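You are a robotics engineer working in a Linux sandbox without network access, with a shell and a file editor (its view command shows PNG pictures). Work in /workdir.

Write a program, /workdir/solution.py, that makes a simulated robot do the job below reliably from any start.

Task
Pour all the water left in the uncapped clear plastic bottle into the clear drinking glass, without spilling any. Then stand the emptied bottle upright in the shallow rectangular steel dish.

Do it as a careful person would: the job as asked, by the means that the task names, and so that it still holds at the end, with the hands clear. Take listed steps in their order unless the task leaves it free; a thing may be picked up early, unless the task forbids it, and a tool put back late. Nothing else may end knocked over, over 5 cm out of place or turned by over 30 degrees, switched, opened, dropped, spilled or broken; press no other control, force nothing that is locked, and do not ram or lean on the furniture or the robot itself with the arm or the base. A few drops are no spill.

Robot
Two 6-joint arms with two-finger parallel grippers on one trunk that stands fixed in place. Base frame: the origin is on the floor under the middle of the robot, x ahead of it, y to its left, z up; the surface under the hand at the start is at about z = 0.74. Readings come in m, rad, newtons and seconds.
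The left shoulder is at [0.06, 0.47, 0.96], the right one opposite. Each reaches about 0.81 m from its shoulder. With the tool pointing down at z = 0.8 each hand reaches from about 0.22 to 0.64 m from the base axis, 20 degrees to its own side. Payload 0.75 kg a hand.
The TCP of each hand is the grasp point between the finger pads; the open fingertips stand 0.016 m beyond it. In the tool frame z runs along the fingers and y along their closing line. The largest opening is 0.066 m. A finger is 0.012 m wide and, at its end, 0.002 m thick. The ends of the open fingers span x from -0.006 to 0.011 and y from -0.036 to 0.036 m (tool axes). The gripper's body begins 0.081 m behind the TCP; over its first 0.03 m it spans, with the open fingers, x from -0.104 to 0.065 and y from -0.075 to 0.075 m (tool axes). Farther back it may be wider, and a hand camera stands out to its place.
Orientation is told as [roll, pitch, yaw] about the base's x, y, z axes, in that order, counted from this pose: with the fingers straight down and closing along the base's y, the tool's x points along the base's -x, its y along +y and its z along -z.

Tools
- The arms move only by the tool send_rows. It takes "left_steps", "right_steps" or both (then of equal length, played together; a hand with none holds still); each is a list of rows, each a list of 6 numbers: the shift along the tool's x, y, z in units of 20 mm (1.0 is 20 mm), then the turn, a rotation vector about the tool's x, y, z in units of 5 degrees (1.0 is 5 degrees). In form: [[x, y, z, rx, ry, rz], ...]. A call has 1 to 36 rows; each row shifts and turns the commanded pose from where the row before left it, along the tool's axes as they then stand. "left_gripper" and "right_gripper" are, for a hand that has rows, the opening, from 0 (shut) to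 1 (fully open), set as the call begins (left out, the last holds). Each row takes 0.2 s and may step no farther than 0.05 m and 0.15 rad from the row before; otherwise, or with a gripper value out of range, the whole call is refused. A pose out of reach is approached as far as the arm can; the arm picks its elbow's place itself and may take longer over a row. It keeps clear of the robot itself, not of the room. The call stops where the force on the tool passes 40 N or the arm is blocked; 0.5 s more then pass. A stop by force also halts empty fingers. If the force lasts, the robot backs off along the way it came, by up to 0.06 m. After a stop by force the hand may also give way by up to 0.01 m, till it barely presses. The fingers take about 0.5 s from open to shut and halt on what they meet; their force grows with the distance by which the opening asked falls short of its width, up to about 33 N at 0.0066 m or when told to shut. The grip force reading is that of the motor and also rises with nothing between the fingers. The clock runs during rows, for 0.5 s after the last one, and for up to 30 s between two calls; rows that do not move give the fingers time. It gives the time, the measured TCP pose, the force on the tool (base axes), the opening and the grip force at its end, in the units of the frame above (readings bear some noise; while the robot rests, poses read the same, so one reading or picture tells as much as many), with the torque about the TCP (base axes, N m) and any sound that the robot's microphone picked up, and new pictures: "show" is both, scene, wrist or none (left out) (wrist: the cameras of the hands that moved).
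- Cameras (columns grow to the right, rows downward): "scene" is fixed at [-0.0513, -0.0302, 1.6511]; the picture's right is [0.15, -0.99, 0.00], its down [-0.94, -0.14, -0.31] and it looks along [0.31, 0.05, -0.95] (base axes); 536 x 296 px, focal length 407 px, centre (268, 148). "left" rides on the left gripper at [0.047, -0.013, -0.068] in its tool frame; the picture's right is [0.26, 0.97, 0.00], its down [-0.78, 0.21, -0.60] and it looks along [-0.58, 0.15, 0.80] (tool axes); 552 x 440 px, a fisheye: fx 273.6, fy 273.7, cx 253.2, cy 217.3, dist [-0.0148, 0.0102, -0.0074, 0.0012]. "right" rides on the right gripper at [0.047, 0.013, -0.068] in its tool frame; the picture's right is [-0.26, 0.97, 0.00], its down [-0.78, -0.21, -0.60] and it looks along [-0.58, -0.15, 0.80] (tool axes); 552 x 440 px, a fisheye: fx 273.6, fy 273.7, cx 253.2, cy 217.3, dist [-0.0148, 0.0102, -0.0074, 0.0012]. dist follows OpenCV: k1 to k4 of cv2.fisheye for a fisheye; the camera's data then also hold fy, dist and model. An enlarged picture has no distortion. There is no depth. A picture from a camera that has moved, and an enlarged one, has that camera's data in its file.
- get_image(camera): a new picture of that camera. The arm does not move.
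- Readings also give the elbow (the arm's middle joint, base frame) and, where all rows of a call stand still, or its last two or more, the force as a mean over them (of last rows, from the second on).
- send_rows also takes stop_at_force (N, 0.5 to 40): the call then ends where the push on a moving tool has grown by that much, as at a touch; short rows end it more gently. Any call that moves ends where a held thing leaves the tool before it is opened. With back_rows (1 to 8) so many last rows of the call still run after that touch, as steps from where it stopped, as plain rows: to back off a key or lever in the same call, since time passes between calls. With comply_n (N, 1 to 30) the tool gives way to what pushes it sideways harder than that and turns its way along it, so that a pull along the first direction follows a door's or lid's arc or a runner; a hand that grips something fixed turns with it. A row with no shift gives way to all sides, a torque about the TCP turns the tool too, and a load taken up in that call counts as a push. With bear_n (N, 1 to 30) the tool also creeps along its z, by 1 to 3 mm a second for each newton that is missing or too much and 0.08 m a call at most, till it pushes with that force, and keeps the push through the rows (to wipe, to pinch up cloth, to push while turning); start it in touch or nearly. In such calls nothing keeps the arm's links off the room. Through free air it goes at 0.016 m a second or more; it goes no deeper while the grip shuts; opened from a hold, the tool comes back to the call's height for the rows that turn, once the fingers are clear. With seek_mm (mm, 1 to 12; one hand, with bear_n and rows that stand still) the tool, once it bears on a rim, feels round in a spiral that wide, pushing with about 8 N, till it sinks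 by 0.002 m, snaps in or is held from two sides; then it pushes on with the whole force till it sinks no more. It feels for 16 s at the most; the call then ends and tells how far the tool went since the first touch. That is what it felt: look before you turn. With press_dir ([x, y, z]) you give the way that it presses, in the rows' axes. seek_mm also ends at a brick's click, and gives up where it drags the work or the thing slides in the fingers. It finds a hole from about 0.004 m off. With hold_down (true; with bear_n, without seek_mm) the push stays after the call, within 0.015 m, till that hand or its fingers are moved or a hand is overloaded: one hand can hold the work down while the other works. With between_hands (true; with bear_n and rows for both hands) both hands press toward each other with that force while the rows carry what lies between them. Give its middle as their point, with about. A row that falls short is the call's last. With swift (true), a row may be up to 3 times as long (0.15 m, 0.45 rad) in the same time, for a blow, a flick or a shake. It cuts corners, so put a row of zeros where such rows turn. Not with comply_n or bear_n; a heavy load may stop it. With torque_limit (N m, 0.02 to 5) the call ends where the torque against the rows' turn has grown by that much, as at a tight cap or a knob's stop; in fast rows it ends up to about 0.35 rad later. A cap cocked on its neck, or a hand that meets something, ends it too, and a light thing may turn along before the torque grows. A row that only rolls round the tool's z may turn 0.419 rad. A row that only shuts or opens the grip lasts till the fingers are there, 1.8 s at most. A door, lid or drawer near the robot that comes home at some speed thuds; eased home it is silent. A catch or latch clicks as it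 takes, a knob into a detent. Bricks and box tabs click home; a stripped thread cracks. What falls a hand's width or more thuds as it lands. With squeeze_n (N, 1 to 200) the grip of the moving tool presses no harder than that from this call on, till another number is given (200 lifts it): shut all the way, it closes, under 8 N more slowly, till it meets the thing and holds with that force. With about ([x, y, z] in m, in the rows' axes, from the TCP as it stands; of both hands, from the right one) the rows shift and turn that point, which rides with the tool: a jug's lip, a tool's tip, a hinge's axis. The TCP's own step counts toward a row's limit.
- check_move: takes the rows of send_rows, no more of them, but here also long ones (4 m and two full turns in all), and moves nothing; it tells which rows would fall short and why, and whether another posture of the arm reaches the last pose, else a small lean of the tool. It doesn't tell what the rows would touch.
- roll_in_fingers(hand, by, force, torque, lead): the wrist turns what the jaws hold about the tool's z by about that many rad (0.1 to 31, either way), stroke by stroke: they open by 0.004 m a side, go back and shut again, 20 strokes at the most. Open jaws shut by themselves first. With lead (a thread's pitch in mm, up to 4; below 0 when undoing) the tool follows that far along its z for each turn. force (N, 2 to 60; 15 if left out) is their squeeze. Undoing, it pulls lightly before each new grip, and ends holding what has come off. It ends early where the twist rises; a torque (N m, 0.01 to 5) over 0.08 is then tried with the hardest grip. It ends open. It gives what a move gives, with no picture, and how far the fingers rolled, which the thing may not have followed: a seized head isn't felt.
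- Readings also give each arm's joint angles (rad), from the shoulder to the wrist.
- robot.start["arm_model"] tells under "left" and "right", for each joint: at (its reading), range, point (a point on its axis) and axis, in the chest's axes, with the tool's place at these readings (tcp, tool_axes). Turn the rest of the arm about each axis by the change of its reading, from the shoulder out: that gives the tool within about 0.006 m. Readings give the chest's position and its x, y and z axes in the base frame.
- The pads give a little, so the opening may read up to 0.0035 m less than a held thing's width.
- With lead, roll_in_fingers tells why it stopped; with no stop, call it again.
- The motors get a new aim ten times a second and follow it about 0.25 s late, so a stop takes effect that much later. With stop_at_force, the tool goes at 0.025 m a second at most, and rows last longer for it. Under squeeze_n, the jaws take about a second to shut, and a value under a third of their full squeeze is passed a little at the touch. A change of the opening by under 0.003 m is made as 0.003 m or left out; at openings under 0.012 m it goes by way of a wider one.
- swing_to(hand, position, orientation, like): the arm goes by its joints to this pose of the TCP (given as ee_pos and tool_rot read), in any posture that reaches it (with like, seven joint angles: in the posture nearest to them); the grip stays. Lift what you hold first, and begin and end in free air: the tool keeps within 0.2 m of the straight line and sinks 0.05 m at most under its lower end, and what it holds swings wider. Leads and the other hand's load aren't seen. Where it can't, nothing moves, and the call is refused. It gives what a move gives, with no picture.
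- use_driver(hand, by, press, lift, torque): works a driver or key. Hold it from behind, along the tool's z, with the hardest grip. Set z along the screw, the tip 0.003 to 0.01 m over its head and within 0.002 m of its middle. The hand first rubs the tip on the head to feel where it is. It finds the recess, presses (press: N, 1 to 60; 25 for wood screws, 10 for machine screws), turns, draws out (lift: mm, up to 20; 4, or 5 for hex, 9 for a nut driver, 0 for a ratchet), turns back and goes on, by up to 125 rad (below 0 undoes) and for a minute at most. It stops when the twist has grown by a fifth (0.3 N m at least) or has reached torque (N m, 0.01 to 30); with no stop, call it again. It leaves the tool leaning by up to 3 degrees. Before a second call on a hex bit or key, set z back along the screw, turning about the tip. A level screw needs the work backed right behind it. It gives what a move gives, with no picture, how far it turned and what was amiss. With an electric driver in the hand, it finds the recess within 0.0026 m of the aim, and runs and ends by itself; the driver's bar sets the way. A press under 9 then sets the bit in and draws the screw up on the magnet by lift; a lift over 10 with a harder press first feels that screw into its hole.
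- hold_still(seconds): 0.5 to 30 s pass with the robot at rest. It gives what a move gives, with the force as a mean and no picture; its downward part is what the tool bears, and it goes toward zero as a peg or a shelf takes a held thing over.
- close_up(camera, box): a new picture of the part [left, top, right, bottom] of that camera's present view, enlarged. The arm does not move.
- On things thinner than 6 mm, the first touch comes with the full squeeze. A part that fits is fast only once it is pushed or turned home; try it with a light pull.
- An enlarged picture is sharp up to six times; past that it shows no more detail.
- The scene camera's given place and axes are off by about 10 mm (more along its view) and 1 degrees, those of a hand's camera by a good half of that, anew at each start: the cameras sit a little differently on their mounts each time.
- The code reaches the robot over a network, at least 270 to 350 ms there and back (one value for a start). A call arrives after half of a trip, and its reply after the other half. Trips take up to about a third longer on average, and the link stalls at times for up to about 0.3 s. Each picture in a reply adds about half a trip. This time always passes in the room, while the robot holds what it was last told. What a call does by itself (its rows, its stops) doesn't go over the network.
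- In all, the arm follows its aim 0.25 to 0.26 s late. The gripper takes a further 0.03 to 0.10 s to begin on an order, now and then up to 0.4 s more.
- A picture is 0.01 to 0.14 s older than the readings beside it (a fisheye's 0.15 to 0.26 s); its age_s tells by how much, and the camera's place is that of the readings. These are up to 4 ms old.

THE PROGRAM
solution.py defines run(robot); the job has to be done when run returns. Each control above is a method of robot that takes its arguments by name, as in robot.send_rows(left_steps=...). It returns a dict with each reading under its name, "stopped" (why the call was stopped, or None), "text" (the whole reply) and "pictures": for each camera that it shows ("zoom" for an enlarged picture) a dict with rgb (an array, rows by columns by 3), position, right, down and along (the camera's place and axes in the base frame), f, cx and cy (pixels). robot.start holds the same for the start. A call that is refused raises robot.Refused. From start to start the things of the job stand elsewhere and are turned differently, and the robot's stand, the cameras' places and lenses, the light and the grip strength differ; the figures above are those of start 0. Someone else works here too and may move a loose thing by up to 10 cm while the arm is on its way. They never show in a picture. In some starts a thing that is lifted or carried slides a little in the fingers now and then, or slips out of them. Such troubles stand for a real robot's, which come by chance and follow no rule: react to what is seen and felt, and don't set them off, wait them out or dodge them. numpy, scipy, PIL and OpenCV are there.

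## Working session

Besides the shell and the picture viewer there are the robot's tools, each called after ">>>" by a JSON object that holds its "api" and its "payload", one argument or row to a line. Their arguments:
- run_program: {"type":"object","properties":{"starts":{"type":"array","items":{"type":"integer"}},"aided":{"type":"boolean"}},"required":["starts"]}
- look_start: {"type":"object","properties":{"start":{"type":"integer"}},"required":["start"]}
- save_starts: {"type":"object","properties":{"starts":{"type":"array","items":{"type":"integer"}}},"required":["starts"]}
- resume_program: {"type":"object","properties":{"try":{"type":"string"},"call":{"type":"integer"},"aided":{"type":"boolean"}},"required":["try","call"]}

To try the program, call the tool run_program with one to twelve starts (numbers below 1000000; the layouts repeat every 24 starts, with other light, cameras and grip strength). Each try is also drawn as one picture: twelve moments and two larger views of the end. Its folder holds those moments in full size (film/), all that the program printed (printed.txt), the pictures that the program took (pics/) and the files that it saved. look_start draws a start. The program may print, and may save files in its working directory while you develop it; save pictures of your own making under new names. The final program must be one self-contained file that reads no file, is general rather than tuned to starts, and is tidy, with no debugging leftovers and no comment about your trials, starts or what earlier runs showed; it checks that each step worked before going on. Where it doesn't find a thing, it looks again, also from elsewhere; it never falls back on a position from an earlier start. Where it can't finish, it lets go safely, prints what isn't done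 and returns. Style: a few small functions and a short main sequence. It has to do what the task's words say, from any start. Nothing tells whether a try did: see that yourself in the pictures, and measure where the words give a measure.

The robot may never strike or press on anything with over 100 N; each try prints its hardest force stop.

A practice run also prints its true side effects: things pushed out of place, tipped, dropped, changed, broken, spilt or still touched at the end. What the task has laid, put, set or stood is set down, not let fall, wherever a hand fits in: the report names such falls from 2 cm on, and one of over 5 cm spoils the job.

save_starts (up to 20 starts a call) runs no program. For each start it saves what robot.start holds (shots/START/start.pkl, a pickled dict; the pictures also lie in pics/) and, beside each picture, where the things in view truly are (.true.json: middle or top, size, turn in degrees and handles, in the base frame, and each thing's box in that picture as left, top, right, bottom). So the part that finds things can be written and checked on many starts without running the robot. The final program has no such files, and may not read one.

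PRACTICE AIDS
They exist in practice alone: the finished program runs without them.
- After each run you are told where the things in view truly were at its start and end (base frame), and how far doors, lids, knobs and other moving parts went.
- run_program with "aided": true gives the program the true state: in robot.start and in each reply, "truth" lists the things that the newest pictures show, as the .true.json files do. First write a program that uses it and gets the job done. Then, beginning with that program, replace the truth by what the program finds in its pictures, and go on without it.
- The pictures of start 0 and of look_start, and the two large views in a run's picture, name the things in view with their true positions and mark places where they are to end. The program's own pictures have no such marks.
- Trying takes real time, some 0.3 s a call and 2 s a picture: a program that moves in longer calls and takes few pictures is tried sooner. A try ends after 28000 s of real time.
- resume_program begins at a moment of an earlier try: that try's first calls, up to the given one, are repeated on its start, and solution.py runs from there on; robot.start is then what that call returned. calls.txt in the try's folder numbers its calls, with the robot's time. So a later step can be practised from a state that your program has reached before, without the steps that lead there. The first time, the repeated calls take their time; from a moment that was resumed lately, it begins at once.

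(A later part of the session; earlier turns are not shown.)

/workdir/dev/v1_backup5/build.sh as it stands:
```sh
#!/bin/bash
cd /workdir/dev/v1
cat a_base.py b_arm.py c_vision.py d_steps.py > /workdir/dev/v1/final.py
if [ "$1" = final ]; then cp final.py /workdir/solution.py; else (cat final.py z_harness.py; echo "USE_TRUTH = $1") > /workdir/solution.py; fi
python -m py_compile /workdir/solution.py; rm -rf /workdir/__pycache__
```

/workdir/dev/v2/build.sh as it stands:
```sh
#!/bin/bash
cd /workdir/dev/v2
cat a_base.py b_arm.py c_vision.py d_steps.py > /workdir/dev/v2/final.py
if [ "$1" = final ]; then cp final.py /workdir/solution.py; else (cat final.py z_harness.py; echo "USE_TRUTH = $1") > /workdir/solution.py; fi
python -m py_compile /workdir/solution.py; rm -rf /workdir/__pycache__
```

View /workdir/dev/w.png

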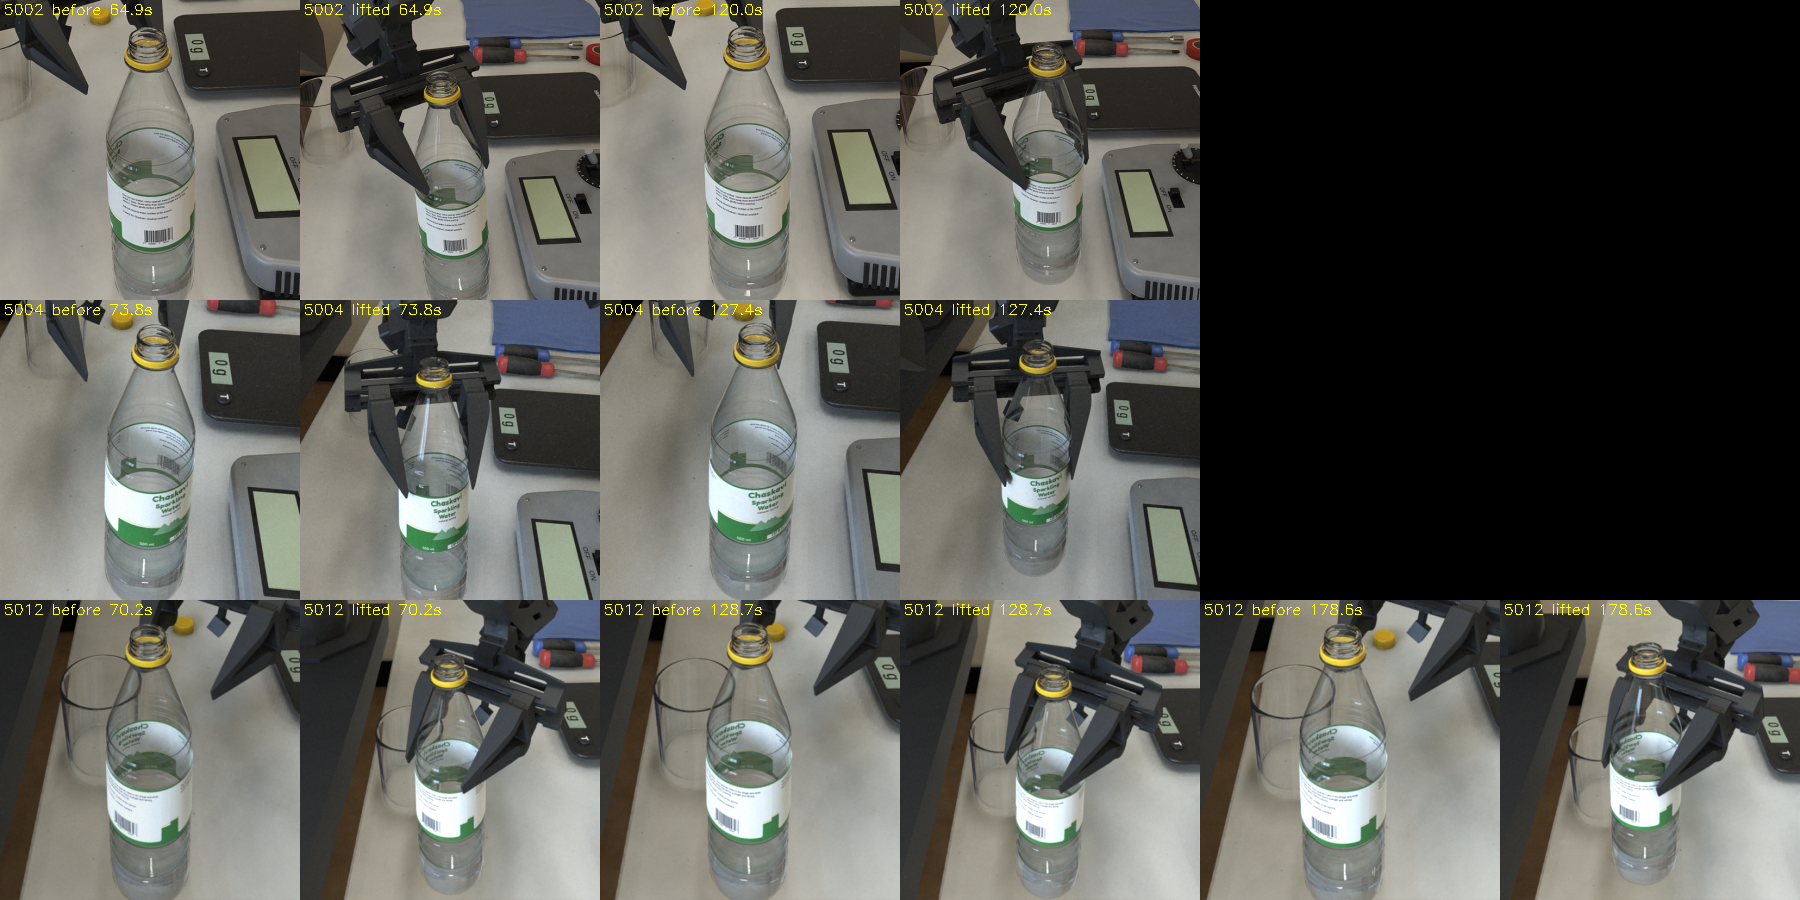

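>>> {"api": "run_program", "payload": {
  "starts": [48121,137402,222235,310012,399989,471006,555559,640328,718233,803458,891011,987654]
}}

```text
start 48121: the program ran to its end; ended at 431 s after 259 calls; force stops 0; side effects: water bottle tipped; picture: runs/036_start48121/film.png
truly, at the start (base frame, m): water bottle middle [0.285, 0.097, 0.846], turned -37.0 degrees; tumbler middle [0.365, 0.346, 0.786], turned -41.0 degrees; steel parts dish top [0.464, -0.115, 0.742], turned -53.0 degrees; steel parts dish middle [0.464, -0.115, 0.75], turned -53.0 degrees; elevator stick middle [0.632, 0.053, 0.81], turned to 0.0 degrees (shut 0.0, open 26.0); cell checker middle [0.58, -0.11, 0.749], turned -90.0 degrees; throttle stick middle [0.618, 0.147, 0.806], turned to -26.0 degrees (shut -26.0, open 26.0); radio transmitter middle [0.634, 0.1, 0.768], turned -90.0 degrees; aileron gimbal middle [0.632, 0.053, 0.777], turned to 0.0 degrees (shut 0.0, open 26.0)
truly, at the end (base frame, m): water bottle middle [0.285, 0.21, 0.771], turned 150.0 degrees; tumbler middle [0.365, 0.346, 0.786], turned -41.0 degrees; steel parts dish top [0.464, -0.115, 0.742], turned -53.0 degrees; steel parts dish middle [0.464, -0.115, 0.75], turned -53.0 degrees
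truly, parts that move: elevator stick turns from 0 (shut) to 26 (open) degrees: 0 at the start, 0 to 0 on the way, 0 at the end; throttle stick turns from -26 (shut) to 26 (open) degrees: -26 at the start, -26 to -26 on the way, -26 at the end; aileron gimbal turns from 0 (shut) to 26 (open) degrees: 0 at the start, 0 to 0 on the way, 0 at the end; kitchen scale tare button slides from 0 (shut) to 2 (open) mm: -0 at the start, -0 to -0 on the way, -0 at the end; rudder gimbal turns from 0 (shut) to 26 (open) degrees: 0 at the start, 0 to 0 on the way, 0 at the end; steel box latch turns from 0 (shut) to 110 (open) degrees: -0 at the start, -0 to -0 on the way, -0 at the end; steel box lid turns from 0 (shut) to 100 (open) degrees: -0 at the start, -0 to -0 on the way, -0 at the end; checker step key slides from 0 (shut) to 2 (open) mm: -0 at the start, -0 to -0 on the way, -0 at the end
Not done: standing the bottle in the dish, because of the bottle, the glass and the dish, only ['dish', 'glass'] could be found.

start 137402: the program ran to its end; ended at 222 s after 128 calls; force stops 0; side effects: none; picture: runs/036_start137402/film.png
truly, at the start (base frame, m): water bottle middle [0.299, 0.05, 0.846], turned -165.0 degrees; tumbler middle [0.374, 0.336, 0.786], turned 60.0 degrees; steel parts dish top [0.282, -0.091, 0.742], turned 16.0 degrees; steel parts dish middle [0.282, -0.091, 0.75], turned 16.0 degrees; checker step key middle [0.512, -0.088, 0.759], slid to -0.0 (shut 0.0, open 0.002); cell checker middle [0.53, -0.06, 0.749], turned -90.0 degrees; checker lead middle [0.599, -0.1, 0.743]; aileron gimbal middle [0.582, 0.103, 0.777], turned to 0.0 degrees (shut 0.0, open 26.0); three-cell battery pack middle [0.528, -0.296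, 0.754], turned -76.0 degrees; radio transmitter middle [0.584, 0.15, 0.768], turned -90.0 degrees; checker plug middle [0.629, -0.156, 0.745], turned 175.0 degrees; kitchen scale tare button middle [0.479, 0.335, 0.759], slid to -0.0 (shut 0.0, open 0.002); four-cell battery pack middle [0.6, -0.281, 0.754], turned -99.0 degrees; rudder gimbal middle [0.582, 0.197, 0.777], turned to 0.0 degrees (shut 0.0, open 26.0)
truly, at the end (base frame, m): water bottle middle [0.286, -0.094, 0.849], turned -174.0 degrees; tumbler middle [0.374, 0.336, 0.786], turned 60.0 degrees; steel parts dish top [0.282, -0.091, 0.742], turned 16.0 degrees; steel parts dish middle [0.282, -0.091, 0.75], turned 16.0 degrees; checker step key middle [0.512, -0.088, 0.759], slid to -0.0 (shut 0.0, open 0.002); cell checker middle [0.53, -0.06, 0.749], turned -90.0 degrees
truly, parts that move: checker step key slides from 0 (shut) to 2 (open) mm: -0 at the start, -0 to -0 on the way, -0 at the end; aileron gimbal turns from 0 (shut) to 26 (open) degrees: 0 at the start, 0 to 0 on the way, 0 at the end; kitchen scale tare button slides from 0 (shut) to 2 (open) mm: -0 at the start, -0 to -0 on the way, -0 at the end; rudder gimbal turns from 0 (shut) to 26 (open) degrees: 0 at the start, 0 to 0 on the way, 0 at the end; steel box latch turns from 0 (shut) to 110 (open) degrees: -0 at the start, -0 to -0 on the way, -0 at the end; steel box lid turns from 0 (shut) to 100 (open) degrees: -0 at the start, -0 to -0 on the way, -0 at the end; throttle stick turns from -26 (shut) to 26 (open) degrees: -26 at the start, -26 to -26 on the way, -26 at the end; transmitter power switch slides from 0 (shut) to 10 (open) mm: 0 at the start, 0 to 0 on the way, 0 at the end

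start 222235: the program ran to its end; ended at 273 s after 156 calls; force stops 0; side effects: none; picture: runs/036_start222235/film.png
truly, at the start (base frame, m): water bottle middle [0.432, -0.005, 0.846], turned -65.0 degrees; tumbler middle [0.392, 0.144, 0.786], turned 124.0 degrees; steel parts dish top [0.426, -0.25, 0.742], turned 172.0 degrees; steel parts dish middle [0.426, -0.25, 0.75], turned 172.0 degrees; kitchen scale tare button middle [0.529, 0.285, 0.759], slid to -0.0 (shut 0.0, open 0.002); cell checker middle [0.58, -0.11, 0.749], turned -90.0 degrees; elevator stick middle [0.632, 0.053, 0.81], turned to 0.0 degrees (shut 0.0, open 26.0)
truly, at the end (base frame, m): water bottle middle [0.428, -0.249, 0.849], turned -70.0 degrees; tumbler middle [0.392, 0.144, 0.786], turned 124.0 degrees; steel parts dish top [0.426, -0.25, 0.742], turned 172.0 degrees; steel parts dish middle [0.426, -0.25, 0.75], turned 172.0 degrees; three-cell battery pack middle [0.578, -0.346, 0.754], turned -76.0 degrees; checker step key middle [0.562, -0.138, 0.759], slid to -0.0 (shut 0.0, open 0.002); four-cell battery pack middle [0.65, -0.331, 0.754], turned -99.0 degrees; cell checker middle [0.58, -0.11, 0.749], turned -90.0 degrees; elevator stick middle [0.632, 0.053, 0.81], turned to 0.0 degrees (shut 0.0, open 26.0); checker plug middle [0.679, -0.206, 0.745], turned 175.0 degrees; checker lead middle [0.649, -0.15, 0.743]; throttle stick middle [0.618, 0.147, 0.806], turned to -26.0 degrees (shut -26.0, open 26.0); three-cell battery pack middle [0.72, -0.311, 0.754], turned -86.0 degrees
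truly, parts that move: kitchen scale tare button slides from 0 (shut) to 2 (open) mm: -0 at the start, -0 to -0 on the way, -0 at the end; elevator stick turns from 0 (shut) to 26 (open) degrees: 0 at the start, 0 to 0 on the way, 0 at the end; rudder gimbal turns from 0 (shut) to 26 (open) degrees: 0 at the start, 0 to 0 on the way, 0 at the end; aileron gimbal turns from 0 (shut) to 26 (open) degrees: 0 at the start, 0 to 0 on the way, 0 at the end; checker step key slides from 0 (shut) to 2 (open) mm: -0 at the start, -0 to -0 on the way, -0 at the end; steel box latch turns from 0 (shut) to 110 (open) degrees: -0 at the start, -0 to -0 on the way, -0 at the end; tester knob turns from -120 (shut) to 120 (open) degrees: 0 at the start, 0 to 0 on the way, 0 at the end; transmitter power switch slides from 0 (shut) to 10 (open) mm: 0 at the start, 0 to 0 on the way, 0 at the end

start 310012: the program ran to its end; ended at 277 s after 152 calls; force stops 0; side effects: none; picture: runs/036_start310012/film.png
truly, at the start (base frame, m): water bottle middle [0.284, -0.064, 0.846], turned 16.0 degrees; tumbler middle [0.326, 0.22, 0.786], turned 84.0 degrees; steel parts dish top [0.461, -0.149, 0.742], turned -125.0 degrees; steel parts dish middle [0.461, -0.149, 0.75], turned -125.0 degrees; kitchen scale tare button middle [0.529, 0.235, 0.759], slid to -0.0 (shut 0.0, open 0.002); cell checker middle [0.58, -0.16, 0.749], turned -90.0 degrees
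truly, at the end (base frame, m): water bottle middle [0.464, -0.148, 0.849], turned -37.0 degrees; tumbler middle [0.326, 0.22, 0.786], turned 84.0 degrees; steel parts dish top [0.461, -0.149, 0.742], turned -125.0 degrees; steel parts dish middle [0.461, -0.149, 0.75], turned -125.0 degrees; checker step key middle [0.562, -0.188, 0.759], slid to -0.0 (shut 0.0, open 0.002); throttle stick middle [0.618, 0.097, 0.806], turned to -26.0 degrees (shut -26.0, open 26.0); transmitter power switch middle [0.592, 0.055, 0.79], slid to 0.0 (shut 0.0, open 0.01); cell checker middle [0.58, -0.16, 0.749], turned -90.0 degrees; elevator stick middle [0.632, 0.003, 0.81], turned to 0.0 degrees (shut 0.0, open 26.0); rudder gimbal middle [0.632, 0.097, 0.777], turned to 0.0 degrees (shut 0.0, open 26.0); radio transmitter middle [0.634, 0.05, 0.768], turned -90.0 degrees; aileron gimbal middle [0.632, 0.003, 0.777], turned to 0.0 degrees (shut 0.0, open 26.0); motor hold switch middle [0.678, -0.016, 0.804], turned to 18.0 degrees (shut -18.0, open 18.0); checker lead middle [0.649, -0.2, 0.743]; kitchen scale tare button middle [0.529, 0.235, 0.759], slid to -0.0 (shut 0.0, open 0.002); three-cell battery pack middle [0.578, -0.395, 0.754], turned -76.0 degrees
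truly, parts that move: kitchen scale tare button slides from 0 (shut) to 2 (open) mm: -0 at the start, -0 to -0 on the way, -0 at the end; rudder gimbal turns from 0 (shut) to 26 (open) degrees: 0 at the start, 0 to 0 on the way, 0 at the end; transmitter power switch slides from 0 (shut) to 10 (open) mm: 0 at the start, 0 to 0 on the way, 0 at the end; elevator stick turns from 0 (shut) to 26 (open) degrees: 0 at the start, 0 to 0 on the way, 0 at the end; aileron gimbal turns from 0 (shut) to 26 (open) degrees: 0 at the start, 0 to 0 on the way, 0 at the end; steel box latch turns from 0 (shut) to 110 (open) degrees: -0 at the start, -0 to -0 on the way, -0 at the end; steel box lid turns from 0 (shut) to 100 (open) degrees: -0 at the start, -0 to -0 on the way, -0 at the end; servo horn turns from -70 (shut) to 70 (open) degrees: 22 at the start, 22 to 22 on the way, 22 at the end

start 399989: the program ran to its end; ended at 219 s after 121 calls; force stops 0; side effects: none; picture: runs/036_start399989/film.png
truly, at the start (base frame, m): water bottle middle [0.345, 0.07, 0.846], turned -142.0 degrees; tumbler middle [0.412, 0.368, 0.786], turned -103.0 degrees; steel parts dish top [0.293, -0.1, 0.742], turned 161.0 degrees; steel parts dish middle [0.293, -0.1, 0.75], turned 161.0 degrees; cell checker middle [0.58, -0.11, 0.749], turned -90.0 degrees; kitchen scale tare button middle [0.529, 0.285, 0.759], slid to -0.0 (shut 0.0, open 0.002); elevator stick middle [0.632, 0.053, 0.81], turned to 0.0 degrees (shut 0.0, open 26.0); lid middle [0.4, 0.45, 0.746], turned -90.0 degrees
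truly, at the end (base frame, m): water bottle middle [0.293, -0.101, 0.849], turned -161.0 degrees; tumbler middle [0.412, 0.368, 0.786], turned -103.0 degrees; steel parts dish top [0.293, -0.1, 0.742], turned 161.0 degrees; steel parts dish middle [0.293, -0.1, 0.75], turned 161.0 degrees; checker step key middle [0.562, -0.138, 0.759], slid to -0.0 (shut 0.0, open 0.002); cell checker middle [0.58, -0.11, 0.749], turned -90.0 degrees; elevator stick middle [0.632, 0.053, 0.81], turned to 0.0 degrees (shut 0.0, open 26.0)
truly, parts that move: kitchen scale tare button slides from 0 (shut) to 2 (open) mm: -0 at the start, -0 to -0 on the way, -0 at the end; elevator stick turns from 0 (shut) to 26 (open) degrees: 0 at the start, 0 to 0 on the way, 0 at the end; rudder gimbal turns from 0 (shut) to 26 (open) degrees: 0 at the start, 0 to 0 on the way, 0 at the end; left case latch turns from 0 (shut) to 146 (open) degrees: 146 at the start, 146 to 146 on the way, 146 at the end; aileron gimbal turns from 0 (shut) to 26 (open) degrees: 0 at the start, 0 to 0 on the way, 0 at the end; steel box latch turns from 0 (shut) to 110 (open) degrees: -0 at the start, -0 to -0 on the way, -0 at the end; checker step key slides from 0 (shut) to 2 (open) mm: -0 at the start, -0 to -0 on the way, -0 at the end; steel box lid turns from 0 (shut) to 100 (open) degrees: -0 at the start, -0 to -0 on the way, -0 at the end

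start 471006: the program ran to its end; ended at 222 s after 125 calls; force stops 0; side effects: none; picture: runs/036_start471006/film.png
truly, at the start (base frame, m): water bottle middle [0.3, -0.057, 0.846], turned -17.0 degrees; tumbler middle [0.249, 0.08, 0.786], turned 6.0 degrees; steel parts dish top [0.258, -0.24, 0.742], turned -157.0 degrees; steel parts dish middle [0.258, -0.24, 0.75], turned -157.0 degrees; elevator stick middle [0.582, 0.003, 0.81], turned to 0.0 degrees (shut 0.0, open 26.0); radio transmitter middle [0.584, 0.05, 0.768], turned -90.0 degrees; aileron gimbal middle [0.582, 0.003, 0.777], turned to 0.0 degrees (shut 0.0, open 26.0); kitchen scale tare button middle [0.479, 0.235, 0.759], slid to -0.0 (shut 0.0, open 0.002); rudder gimbal middle [0.582, 0.097, 0.777], turned to 0.0 degrees (shut 0.0, open 26.0); cell checker middle [0.53, -0.16, 0.749], turned -90.0 degrees
truly, at the end (base frame, m): water bottle middle [0.263, -0.236, 0.849], turned -20.0 degrees; tumbler middle [0.249, 0.08, 0.786], turned 6.0 degrees; steel parts dish top [0.259, -0.24, 0.742], turned -157.0 degrees; steel parts dish middle [0.259, -0.24, 0.75], turned -157.0 degrees; cell checker middle [0.53, -0.16, 0.749], turned -90.0 degrees; three-cell battery pack middle [0.528, -0.396, 0.754], turned -76.0 degrees; transmitter power switch middle [0.542, 0.055, 0.79], slid to 0.0 (shut 0.0, open 0.01)
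truly, parts that move: elevator stick turns from 0 (shut) to 26 (open) degrees: 0 at the start, 0 to 0 on the way, 0 at the end; aileron gimbal turns from 0 (shut) to 26 (open) degrees: 0 at the start, 0 to 0 on the way, 0 at the end; kitchen scale tare button slides from 0 (shut) to 2 (open) mm: -0 at the start, -0 to -0 on the way, -0 at the end; rudder gimbal turns from 0 (shut) to 26 (open) degrees: 0 at the start, 0 to 0 on the way, 0 at the end; steel box latch turns from 0 (shut) to 110 (open) degrees: -0 at the start, -0 to -0 on the way, -0 at the end; throttle stick turns from -26 (shut) to 26 (open) degrees: -26 at the start, -26 to -26 on the way, -26 at the end; transmitter power switch slides from 0 (shut) to 10 (open) mm: 0 at the start, 0 to 0 on the way, 0 at the end; left case latch turns from 0 (shut) to 146 (open) degrees: 146 at the start, 146 to 146 on the way, 146 at the end

start 555559: the program ran to its end; ended at 198 s after 114 calls; force stops 0; side effects: none; picture: runs/036_start555559/film.png
truly, at the start (base frame, m): water bottle middle [0.325, 0.094, 0.846], turned 8.0 degrees; tumbler middle [0.467, 0.166, 0.786], turned -180.0 degrees; steel parts dish top [0.447, -0.113, 0.742], turned -36.0 degrees; steel parts dish middle [0.447, -0.113, 0.75], turned -36.0 degrees; kitchen scale tare button middle [0.529, 0.285, 0.759], slid to -0.0 (shut 0.0, open 0.002); throttle stick middle [0.618, 0.147, 0.806], turned to -26.0 degrees (shut -26.0, open 26.0); checker step key middle [0.562, -0.138, 0.759], slid to -0.0 (shut 0.0, open 0.002); cell checker middle [0.58, -0.11, 0.749], turned -90.0 degrees; lid middle [0.4, 0.45, 0.746], turned -90.0 degrees; rudder gimbal middle [0.632, 0.147, 0.777], turned to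 0.0 degrees (shut 0.0, open 26.0); radio transmitter middle [0.634, 0.1, 0.768], turned -90.0 degrees; kitchen scale middle [0.615, 0.34, 0.749], turned -90.0 degrees; checker lead middle [0.649, -0.15, 0.743]; three-cell battery pack middle [0.578, -0.345, 0.754], turned -76.0 degrees; steel box latch middle [0.745, 0.23, 0.817], turned to -0.0 degrees (shut 0.0, open 110.0)
truly, at the end (base frame, m): water bottle middle [0.451, -0.116, 0.849], turned 27.0 degrees; tumbler middle [0.467, 0.166, 0.786], turned -180.0 degrees; steel parts dish top [0.447, -0.113, 0.742], turned -36.0 degrees; steel parts dish middle [0.447, -0.113, 0.75], turned -36.0 degrees; checker step key middle [0.562, -0.138, 0.759], slid to -0.0 (shut 0.0, open 0.002); cell checker middle [0.58, -0.11, 0.749], turned -90.0 degrees; aileron gimbal middle [0.632, 0.053, 0.777], turned to 0.0 degrees (shut 0.0, open 26.0); throttle stick middle [0.618, 0.147, 0.806], turned to -26.0 degrees (shut -26.0, open 26.0); radio transmitter middle [0.634, 0.1, 0.768], turned -90.0 degrees; three-cell battery pack middle [0.578, -0.345, 0.754], turned -76.0 degrees; checker lead middle [0.649, -0.15, 0.743]; rudder gimbal middle [0.632, 0.147, 0.777], turned to 0.0 degrees (shut 0.0, open 26.0); four-cell battery pack middle [0.65, -0.33, 0.754], turned -99.0 degrees; checker plug middle [0.679, -0.206, 0.745], turned 175.0 degrees
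truly, parts that move: kitchen scale tare button slides from 0 (shut) to 2 (open) mm: -0 at the start, -0 to -0 on the way, -0 at the end; throttle stick turns from -26 (shut) to 26 (open) degrees: -26 at the start, -26 to -26 on the way, -26 at the end; checker step key slides from 0 (shut) to 2 (open) mm: -0 at the start, -0 to -0 on the way, -0 at the end; rudder gimbal turns from 0 (shut) to 26 (open) degrees: 0 at the start, 0 to 0 on the way, 0 at the end; steel box latch turns from 0 (shut) to 110 (open) degrees: -0 at the start, -0 to -0 on the way, -0 at the end; transmitter power switch slides from 0 (shut) to 10 (open) mm: 0 at the start, 0 to 0 on the way, 0 at the end; aileron gimbal turns from 0 (shut) to 26 (open) degrees: 0 at the start, 0 to 0 on the way, 0 at the end; steel box lid turns from 0 (shut) to 100 (open) degrees: -0 at the start, -0 to -0 on the way, -0 at the end

start 640328: the program ran to its end; ended at 285 s after 153 calls; force stops 0; side effects: none; picture: runs/036_start640328/film.png
truly, at the start (base frame, m): water bottle middle [0.251, -0.052, 0.846], turned 120.0 degrees; tumbler middle [0.376, 0.183, 0.786], turned 127.0 degrees; steel parts dish top [0.423, -0.14, 0.742], turned -79.0 degrees; steel parts dish middle [0.423, -0.14, 0.75], turned -79.0 degrees; throttle stick middle [0.568, 0.147, 0.806], turned to -26.0 degrees (shut -26.0, open 26.0); elevator stick middle [0.582, 0.053, 0.81], turned to 0.0 degrees (shut 0.0, open 26.0); kitchen scale tare button middle [0.479, 0.285, 0.759], slid to -0.0 (shut 0.0, open 0.002); radio transmitter middle [0.584, 0.1, 0.768], turned -90.0 degrees; rudder gimbal middle [0.582, 0.147, 0.777], turned to 0.0 degrees (shut 0.0, open 26.0); aileron gimbal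 middle [0.582, 0.053, 0.777], turned to 0.0 degrees (shut 0.0, open 26.0); cell checker middle [0.53, -0.11, 0.749], turned -90.0 degrees
truly, at the end (base frame, m): water bottle middle [0.428, -0.137, 0.849], turned 54.0 degrees; tumbler middle [0.376, 0.183, 0.786], turned 127.0 degrees; steel parts dish top [0.423, -0.14, 0.742], turned -79.0 degrees; steel parts dish middle [0.423, -0.14, 0.75], turned -79.0 degrees; checker step key middle [0.512, -0.138, 0.759], slid to -0.0 (shut 0.0, open 0.002); elevator stick middle [0.582, 0.053, 0.81], turned to 0.0 degrees (shut 0.0, open 26.0); throttle stick middle [0.568, 0.147, 0.806], turned to -26.0 degrees (shut -26.0, open 26.0); transmitter power switch middle [0.542, 0.105, 0.79], slid to 0.0 (shut 0.0, open 0.01); cell checker middle [0.53, -0.11, 0.749], turned -90.0 degrees; motor hold switch middle [0.628, 0.034, 0.804], turned to 18.0 degrees (shut -18.0, open 18.0); aileron gimbal middle [0.582, 0.053, 0.777], turned to 0.0 degrees (shut 0.0, open 26.0); radio transmitter middle [0.584, 0.1, 0.768], turned -90.0 degrees; rudder gimbal middle [0.582, 0.147, 0.777], turned to 0.0 degrees (shut 0.0, open 26.0); three-cell battery pack middle [0.528, -0.345, 0.754], turned -76.0 degrees; checker lead middle [0.599, -0.15, 0.743]; checker plug middle [0.629, -0.206, 0.745], turned 175.0 degrees
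truly, parts that move: throttle stick turns from -26 (shut) to 26 (open) degrees: -26 at the start, -26 to -26 on the way, -26 at the end; elevator stick turns from 0 (shut) to 26 (open) degrees: 0 at the start, 0 to 0 on the way, 0 at the end; kitchen scale tare button slides from 0 (shut) to 2 (open) mm: -0 at the start, -0 to -0 on the way, -0 at the end; rudder gimbal turns from 0 (shut) to 26 (open) degrees: 0 at the start, 0 to 0 on the way, 0 at the end; aileron gimbal turns from 0 (shut) to 26 (open) degrees: 0 at the start, 0 to 0 on the way, 0 at the end; steel box latch turns from 0 (shut) to 110 (open) degrees: -0 at the start, -0 to -0 on the way, -0 at the end; transmitter power switch slides from 0 (shut) to 10 (open) mm: 0 at the start, 0 to 0 on the way, 0 at the end; steel box lid turns from 0 (shut) to 100 (open) degrees: -0 at the start, -0 to -0 on the way, -0 at the end

start 718233: the program ran to its end; ended at 215 s after 117 calls; force stops 0; side effects: spilled 3 ml, and the words allow no drop; picture: runs/036_start718233/film.png
truly, at the start (base frame, m): water bottle middle [0.274, 0.013, 0.846], turned 156.0 degrees; tumbler middle [0.405, 0.105, 0.786], turned 129.0 degrees; steel parts dish top [0.285, -0.162, 0.742], turned -104.0 degrees; steel parts dish middle [0.285, -0.162, 0.75], turned -104.0 degrees; kitchen scale tare button middle [0.529, 0.235, 0.759], slid to -0.0 (shut 0.0, open 0.002); cell checker middle [0.58, -0.16, 0.749], turned -90.0 degrees; elevator stick middle [0.632, 0.003, 0.81], turned to 0.0 degrees (shut 0.0, open 26.0); lid middle [0.4, 0.4, 0.746], turned -90.0 degrees; rudder gimbal middle [0.632, 0.097, 0.777], turned to 0.0 degrees (shut 0.0, open 26.0); radio transmitter middle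 [0.634, 0.05, 0.768], turned -90.0 degrees; aileron gimbal middle [0.632, 0.003, 0.777], turned to 0.0 degrees (shut 0.0, open 26.0); checker lead middle [0.649, -0.2, 0.743]
truly, at the end (base frame, m): water bottle middle [0.287, -0.161, 0.849], turned 145.0 degrees; tumbler middle [0.405, 0.105, 0.786], turned 129.0 degrees; steel parts dish top [0.285, -0.162, 0.742], turned -104.0 degrees; steel parts dish middle [0.285, -0.162, 0.75], turned -104.0 degrees; checker step key middle [0.562, -0.188, 0.759], slid to -0.0 (shut 0.0, open 0.002)
truly, parts that move: kitchen scale tare button slides from 0 (shut) to 2 (open) mm: -0 at the start, -0 to -0 on the way, -0 at the end; elevator stick turns from 0 (shut) to 26 (open) degrees: 0 at the start, 0 to 0 on the way, 0 at the end; rudder gimbal turns from 0 (shut) to 26 (open) degrees: 0 at the start, 0 to 0 on the way, 0 at the end; aileron gimbal turns from 0 (shut) to 26 (open) degrees: 0 at the start, 0 to 0 on the way, 0 at the end; throttle stick turns from -26 (shut) to 26 (open) degrees: -26 at the start, -26 to -26 on the way, -26 at the end; transmitter power switch slides from 0 (shut) to 10 (open) mm: 0 at the start, 0 to 0 on the way, 0 at the end; checker step key slides from 0 (shut) to 2 (open) mm: -0 at the start, -0 to -0 on the way, -0 at the end; steel box latch turns from 0 (shut) to 110 (open) degrees: -0 at the start, -0 to -0 on the way, -0 at the end

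start 803458: the program ran to its end; ended at 202 s after 111 calls; force stops 0; side effects: none; picture: runs/036_start803458/film.png
truly, at the start (base frame, m): water bottle middle [0.504, 0.051, 0.846], turned -114.0 degrees; tumbler middle [0.339, 0.272, 0.786], turned 17.0 degrees; steel parts dish top [0.342, -0.166, 0.742], turned 13.0 degrees; steel parts dish middle [0.342, -0.166, 0.75], turned 13.0 degrees; cell checker middle [0.63, -0.11, 0.749], turned -90.0 degrees; elevator stick middle [0.682, 0.053, 0.81], turned to 0.0 degrees (shut 0.0, open 26.0); kitchen scale tare button middle [0.579, 0.285, 0.759], slid to -0.0 (shut 0.0, open 0.002); aileron gimbal middle [0.682, 0.053, 0.777], turned to 0.0 degrees (shut 0.0, open 26.0); radio transmitter middle [0.684, 0.1, 0.768], turned -90.0 degrees
truly, at the end (base frame, m): water bottle middle [0.341, -0.166, 0.849], turned -136.0 degrees; tumbler middle [0.339, 0.272, 0.786], turned 17.0 degrees; steel parts dish top [0.342, -0.166, 0.742], turned 13.0 degrees; steel parts dish middle [0.342, -0.166, 0.75], turned 13.0 degrees; checker step key middle [0.612, -0.138, 0.759], slid to -0.0 (shut 0.0, open 0.002); cell checker middle [0.63, -0.11, 0.749], turned -90.0 degrees
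truly, parts that move: elevator stick turns from 0 (shut) to 26 (open) degrees: 0 at the start, 0 to 0 on the way, 0 at the end; kitchen scale tare button slides from 0 (shut) to 2 (open) mm: -0 at the start, -0 to -0 on the way, -0 at the end; aileron gimbal turns from 0 (shut) to 26 (open) degrees: 0 at the start, 0 to 0 on the way, 0 at the end; motor hold switch turns from -18 (shut) to 18 (open) degrees: 18 at the start, 18 to 18 on the way, 18 at the end; rudder gimbal turns from 0 (shut) to 26 (open) degrees: 0 at the start, 0 to 0 on the way, 0 at the end; steel box latch turns from 0 (shut) to 110 (open) degrees: -0 at the start, -0 to -0 on the way, -0 at the end; transmitter power switch slides from 0 (shut) to 10 (open) mm: 0 at the start, 0 to 0 on the way, 0 at the end; servo horn turns from -70 (shut) to 70 (open) degrees: 22 at the start, 22 to 22 on the way, 22 at the end

start 891011: the program ran to its end; ended at 308 s after 180 calls; force stops 0; side effects: none; picture: runs/036_start891011/film.png
truly, at the start (base frame, m): water bottle middle [0.344, 0.044, 0.846], turned -101.0 degrees; tumbler middle [0.407, 0.161, 0.786], turned -96.0 degrees; steel parts dish top [0.425, -0.112, 0.742], turned 130.0 degrees; steel parts dish middle [0.425, -0.112, 0.75], turned 130.0 degrees; cell checker middle [0.63, -0.11, 0.749], turned -90.0 degrees; kitchen scale tare button middle [0.579, 0.285, 0.759], slid to -0.0 (shut 0.0, open 0.002); throttle stick middle [0.668, 0.147, 0.806], turned to -26.0 degrees (shut -26.0, open 26.0)
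truly, at the end (base frame, m): water bottle middle [0.429, -0.112, 0.849], turned -108.0 degrees; tumbler middle [0.407, 0.161, 0.786], turned -96.0 degrees; steel parts dish top [0.425, -0.112, 0.742], turned 130.0 degrees; steel parts dish middle [0.425, -0.112, 0.75], turned 130.0 degrees; checker step key middle [0.612, -0.138, 0.759], slid to -0.0 (shut 0.0, open 0.002); cell checker middle [0.63, -0.11, 0.749], turned -90.0 degrees; elevator stick middle [0.682, 0.053, 0.81], turned to 0.0 degrees (shut 0.0, open 26.0); aileron gimbal middle [0.682, 0.053, 0.777], turned to 0.0 degrees (shut 0.0, open 26.0); three-cell battery pack middle [0.628, -0.345, 0.754], turned -76.0 degrees; throttle stick middle [0.668, 0.147, 0.806], turned to -26.0 degrees (shut -26.0, open 26.0); radio transmitter middle [0.684, 0.1, 0.768], turned -90.0 degrees; checker lead middle [0.699, -0.15, 0.743]
truly, parts that move: kitchen scale tare button slides from 0 (shut) to 2 (open) mm: -0 at the start, -0 to -0 on the way, -0 at the end; throttle stick turns from -26 (shut) to 26 (open) degrees: -26 at the start, -26 to -26 on the way, -26 at the end; rudder gimbal turns from 0 (shut) to 26 (open) degrees: 0 at the start, 0 to 0 on the way, 0 at the end; elevator stick turns from 0 (shut) to 26 (open) degrees: 0 at the start, 0 to 0 on the way, 0 at the end; aileron gimbal turns from 0 (shut) to 26 (open) degrees: 0 at the start, 0 to 0 on the way, 0 at the end; checker step key slides from 0 (shut) to 2 (open) mm: -0 at the start, -0 to -0 on the way, -0 at the end; transmitter power switch slides from 0 (shut) to 10 (open) mm: 0 at the start, 0 to 0 on the way, 0 at the end; steel box latch turns from 0 (shut) to 110 (open) degrees: -0 at the start, -0 to -0 on the way, -0 at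 the end

start 987654: the program ran to its end; ended at 222 s after 126 calls; force stops 0; side effects: none; picture: runs/036_start987654/film.png
truly, at the start (base frame, m): water bottle middle [0.3, -0.057, 0.846], turned -17.0 degrees; tumbler middle [0.249, 0.08, 0.786], turned 6.0 degrees; steel parts dish top [0.258, -0.24, 0.742], turned -157.0 degrees; three-cell battery pack middle [0.528, -0.395, 0.754], turned -76.0 degrees; steel parts dish middle [0.258, -0.24, 0.75], turned -157.0 degrees; checker step key middle [0.512, -0.188, 0.759], slid to -0.0 (shut 0.0, open 0.002); four-cell battery pack middle [0.6, -0.38, 0.754], turned -99.0 degrees; transmitter power switch middle [0.542, 0.055, 0.79], slid to 0.0 (shut 0.0, open 0.01); throttle stick middle [0.568, 0.097, 0.806], turned to -26.0 degrees (shut -26.0, open 26.0); cell checker middle [0.53, -0.16, 0.749], turned -90.0 degrees; elevator stick middle [0.582, 0.003, 0.81], turned to 0.0 degrees (shut 0.0, open 26.0); checker plug middle [0.629, -0.256, 0.745], turned 175.0 degrees; three-cell battery pack middle [0.67, -0.36, 0.754], turned -86.0 degrees; radio transmitter middle [0.584, 0.05, 0.768], turned -90.0 degrees; kitchen scale tare button middle [0.479, 0.235, 0.759], slid to -0.0 (shut 0.0, open 0.002); aileron gimbal middle [0.582, 0.003, 0.777], turned to 0.0 degrees (shut 0.0, open 26.0)
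truly, at the end (base frame, m): water bottle middle [0.26, -0.241, 0.849], turned -10.0 degrees; tumbler middle [0.249, 0.08, 0.786], turned 6.0 degrees; steel parts dish top [0.259, -0.24, 0.742], turned -157.0 degrees; steel parts dish middle [0.259, -0.24, 0.75], turned -157.0 degrees; three-cell battery pack middle [0.528, -0.395, 0.754], turned -76.0 degrees; cell checker middle [0.53, -0.16, 0.749], turned -90.0 degrees; transmitter power switch middle [0.542, 0.055, 0.79], slid to 0.0 (shut 0.0, open 0.01)
truly, parts that move: checker step key slides from 0 (shut) to 2 (open) mm: -0 at the start, -0 to -0 on the way, -0 at the end; transmitter power switch slides from 0 (shut) to 10 (open) mm: 0 at the start, 0 to 0 on the way, 0 at the end; throttle stick turns from -26 (shut) to 26 (open) degrees: -26 at the start, -26 to -26 on the way, -26 at the end; elevator stick turns from 0 (shut) to 26 (open) degrees: 0 at the start, 0 to 0 on the way, 0 at the end; kitchen scale tare button slides from 0 (shut) to 2 (open) mm: -0 at the start, -0 to -0 on the way, -0 at the end; aileron gimbal turns from 0 (shut) to 26 (open) degrees: 0 at the start, 0 to 0 on the way, 0 at the end; rudder gimbal turns from 0 (shut) to 26 (open) degrees: 0 at the start, 0 to 0 on the way, 0 at the end; steel box latch turns from 0 (shut) to 110 (open) degrees: -0 at the start, -0 to -0 on the way, -0 at the end
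```

View /workdir/runs/036_start48121/film.png

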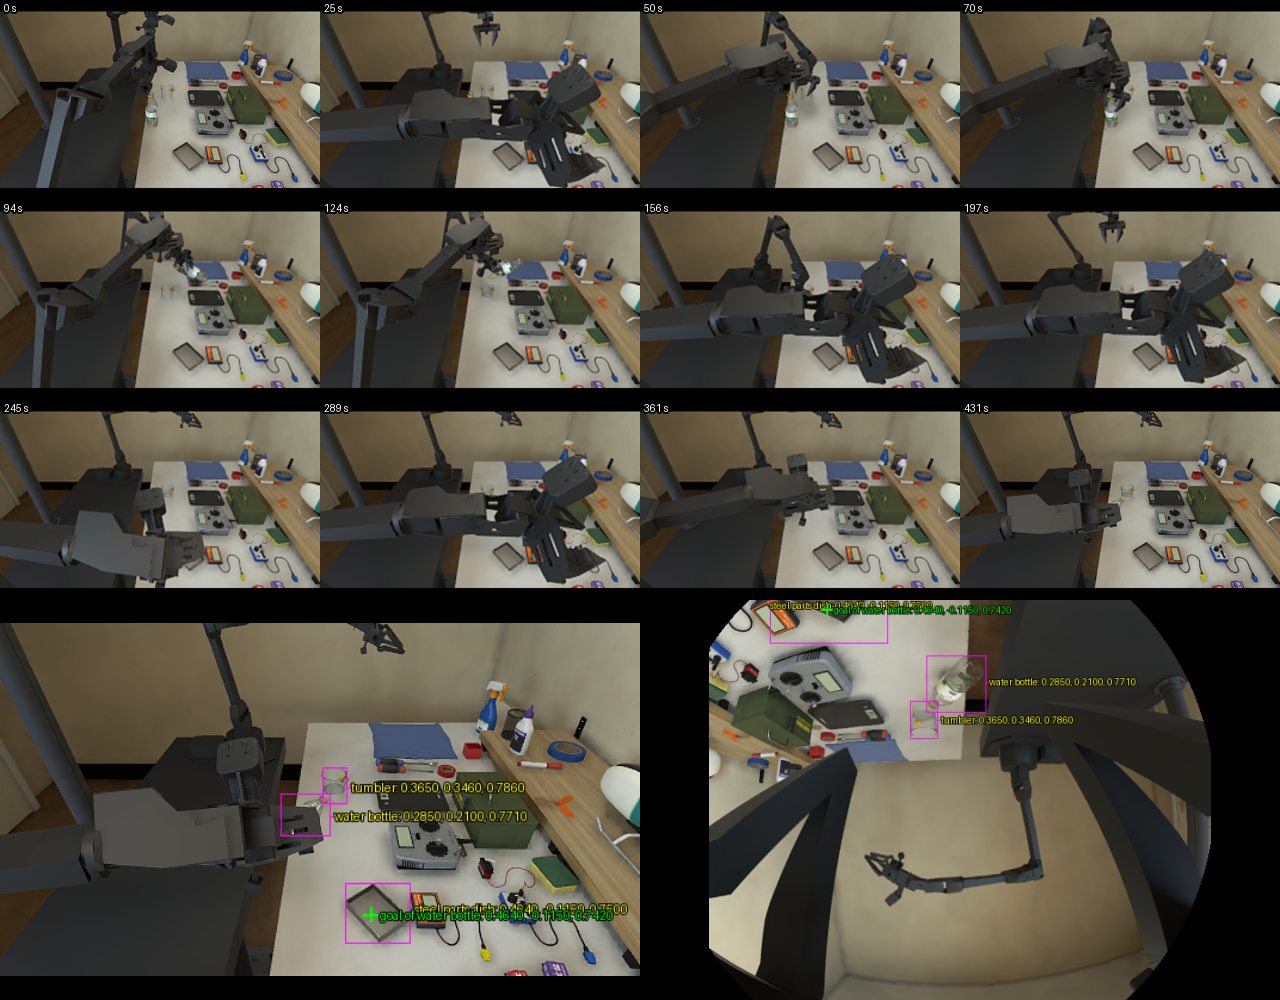

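```bash
cd /workdir/dev/v2; cp /workdir/solution.py /workdir/dev/final_036.py; ./build.sh False; cat mouth.py wet.py
```

```text
import sys,glob,pickle,numpy as np
np.set_printoptions(suppress=True,linewidth=200)
for r in sorted(glob.glob('/workdir/runs/'+sys.argv[1]+'*'),key=lambda r:(r.split('_')[0],int(r.split('start')[-1]))):
    L=pickle.load(open(r+'/log.pkl','rb')); row=[]
    for l in L:
        if 'tip_out' in l['where'] and l['thing']=='bottle' and l['got']:
            b=l['truth']['water bottle']; g=np.array(l['truth']['tumbler']['centre']); g[2]=.832
            if not 83<b["tilt"]<145: continue
            ax=l['got'][1][:,2]; fl=ax*[1,1,0]; fl/=np.linalg.norm(fl); a=np.radians(b['tilt'])
            m=np.array(b['centre'])+0.107*(fl*np.sin(a)+np.array([0,0,np.cos(a)]))-g
            side=np.cross(fl,[0,0,1])
            row.append(f"{b['tilt']:3d}:({m@fl*1000:3.0f},{m@side*1000:3.0f},{m[2]*1000:3.0f})")
    print(r.split('/')[-1].ljust(13),' '.join(row))
from vis import *
import glob
tiles=[]
for r in sorted(glob.glob('/workdir/runs/'+sys.argv[1]+'*')):
    L=pickle.load(open(r+'/log.pkl','rb'))
    S=[l for l in L if l['thing']=='glass' and 'still' in l]; dry=[l for l in S if l['truth']['water bottle']['tilt']<92][-1]
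    A,B=dry['pics'][0],S[-1]['pics'][0]
    a,b=[cv2.GaussianBlur(p['rgb'].astype(np.float32),(0,0),1.2) for p in (A,B)]
    if a.shape!=b.shape: b=cv2.resize(b,a.shape[1::-1])
    d=np.log((b+5)/(a+5)).mean(2); d-=cv2.medianBlur(np.clip(128+d*200,0,255).astype(np.uint8),41)/200-.64; d=np.clip(128+d*900,0,255).astype(np.uint8)
    im=np.zeros((552,552,3),np.uint8); im[:d.shape[0],:d.shape[1]]=d[...,None]; n=int(sys.argv[2]); im=cv2.resize(im,(1500//n,1500//n),interpolation=cv2.INTER_AREA)
    cv2.putText(im,r.split('/')[-1],(3,14),0,0.45,(255,255,0),1); tiles.append(im)
sheet(tiles,n)
```

>>> {"api": "run_program", "payload": {
  "starts": [48121,718233],
  "aided": true
}}

```text
start 48121: the program ran to its end; ended at 512 s after 312 calls; force stops 0; side effects: none; picture: runs/037_start48121/film.png
truly, at the start (base frame, m): water bottle middle [0.285, 0.097, 0.846], turned -37.0 degrees; tumbler middle [0.365, 0.346, 0.786], turned -41.0 degrees; steel parts dish top [0.464, -0.115, 0.742], turned -53.0 degrees; steel parts dish middle [0.464, -0.115, 0.75], turned -53.0 degrees; elevator stick middle [0.632, 0.053, 0.81], turned to 0.0 degrees (shut 0.0, open 26.0); cell checker middle [0.58, -0.11, 0.749], turned -90.0 degrees; throttle stick middle [0.618, 0.147, 0.806], turned to -26.0 degrees (shut -26.0, open 26.0); radio transmitter middle [0.634, 0.1, 0.768], turned -90.0 degrees; aileron gimbal middle [0.632, 0.053, 0.777], turned to 0.0 degrees (shut 0.0, open 26.0)
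truly, at the end (base frame, m): water bottle middle [0.466, -0.118, 0.849], turned -105.0 degrees; tumbler middle [0.365, 0.346, 0.786], turned -41.0 degrees; steel parts dish top [0.464, -0.115, 0.742], turned -53.0 degrees; throttle stick middle [0.618, 0.147, 0.806], turned to -26.0 degrees (shut -26.0, open 26.0); steel parts dish middle [0.464, -0.115, 0.75], turned -53.0 degrees; transmitter power switch middle [0.592, 0.105, 0.79], slid to 0.0 (shut 0.0, open 0.01); elevator stick middle [0.632, 0.053, 0.81], turned to 0.0 degrees (shut 0.0, open 26.0); checker step key middle [0.562, -0.138, 0.759], slid to -0.0 (shut 0.0, open 0.002); rudder gimbal middle [0.632, 0.147, 0.777], turned to 0.0 degrees (shut 0.0, open 26.0); cell checker middle [0.58, -0.11, 0.749], turned -90.0 degrees; radio transmitter middle [0.634, 0.1, 0.768], turned -90.0 degrees; aileron gimbal middle [0.632, 0.053, 0.777], turned to 0.0 degrees (shut 0.0, open 26.0); motor hold switch middle [0.678, 0.034, 0.804], turned to 18.0 degrees (shut -18.0, open 18.0); kitchen scale tare button middle [0.529, 0.285, 0.759], slid to -0.0 (shut 0.0, open 0.002); three-cell battery pack middle [0.578, -0.346, 0.754], turned -76.0 degrees; checker lead middle [0.649, -0.15, 0.743]
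truly, parts that move: elevator stick turns from 0 (shut) to 26 (open) degrees: 0 at the start, 0 to 0 on the way, 0 at the end; throttle stick turns from -26 (shut) to 26 (open) degrees: -26 at the start, -26 to -26 on the way, -26 at the end; aileron gimbal turns from 0 (shut) to 26 (open) degrees: 0 at the start, 0 to 0 on the way, 0 at the end; kitchen scale tare button slides from 0 (shut) to 2 (open) mm: -0 at the start, -0 to -0 on the way, -0 at the end; rudder gimbal turns from 0 (shut) to 26 (open) degrees: 0 at the start, 0 to 0 on the way, 0 at the end; steel box latch turns from 0 (shut) to 110 (open) degrees: -0 at the start, -0 to -0 on the way, -0 at the end; steel box lid turns from 0 (shut) to 100 (open) degrees: -0 at the start, -0 to -0 on the way, -0 at the end; transmitter power switch slides from 0 (shut) to 10 (open) mm: 0 at the start, 0 to 0 on the way, 0 at the end

start 718233: the program ran to its end; ended at 217 s after 124 calls; force stops 0; side effects: none; picture: runs/037_start718233/film.png
truly, at the start (base frame, m): water bottle middle [0.274, 0.013, 0.846], turned 156.0 degrees; tumbler middle [0.405, 0.105, 0.786], turned 129.0 degrees; steel parts dish top [0.285, -0.162, 0.742], turned -104.0 degrees; steel parts dish middle [0.285, -0.162, 0.75], turned -104.0 degrees; kitchen scale tare button middle [0.529, 0.235, 0.759], slid to -0.0 (shut 0.0, open 0.002); cell checker middle [0.58, -0.16, 0.749], turned -90.0 degrees; elevator stick middle [0.632, 0.003, 0.81], turned to 0.0 degrees (shut 0.0, open 26.0); lid middle [0.4, 0.4, 0.746], turned -90.0 degrees; rudder gimbal middle [0.632, 0.097, 0.777], turned to 0.0 degrees (shut 0.0, open 26.0); radio transmitter middle [0.634, 0.05, 0.768], turned -90.0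 degrees; aileron gimbal middle [0.632, 0.003, 0.777], turned to 0.0 degrees (shut 0.0, open 26.0); checker lead middle [0.649, -0.2, 0.743]
truly, at the end (base frame, m): water bottle middle [0.287, -0.161, 0.849], turned 152.0 degrees; tumbler middle [0.405, 0.105, 0.786], turned 129.0 degrees; steel parts dish top [0.285, -0.162, 0.742], turned -104.0 degrees; steel parts dish middle [0.285, -0.162, 0.75], turned -104.0 degrees; checker step key middle [0.562, -0.188, 0.759], slid to -0.0 (shut 0.0, open 0.002)
truly, parts that move: kitchen scale tare button slides from 0 (shut) to 2 (open) mm: -0 at the start, -0 to -0 on the way, -0 at the end; elevator stick turns from 0 (shut) to 26 (open) degrees: 0 at the start, 0 to 0 on the way, 0 at the end; rudder gimbal turns from 0 (shut) to 26 (open) degrees: 0 at the start, 0 to 0 on the way, 0 at the end; aileron gimbal turns from 0 (shut) to 26 (open) degrees: 0 at the start, 0 to 0 on the way, 0 at the end; throttle stick turns from -26 (shut) to 26 (open) degrees: -26 at the start, -26 to -26 on the way, -26 at the end; transmitter power switch slides from 0 (shut) to 10 (open) mm: 0 at the start, 0 to 0 on the way, 0 at the end; checker step key slides from 0 (shut) to 2 (open) mm: -0 at the start, -0 to -0 on the way, -0 at the end; steel box latch turns from 0 (shut) to 110 (open) degrees: -0 at the start, -0 to -0 on the way, -0 at the end
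```

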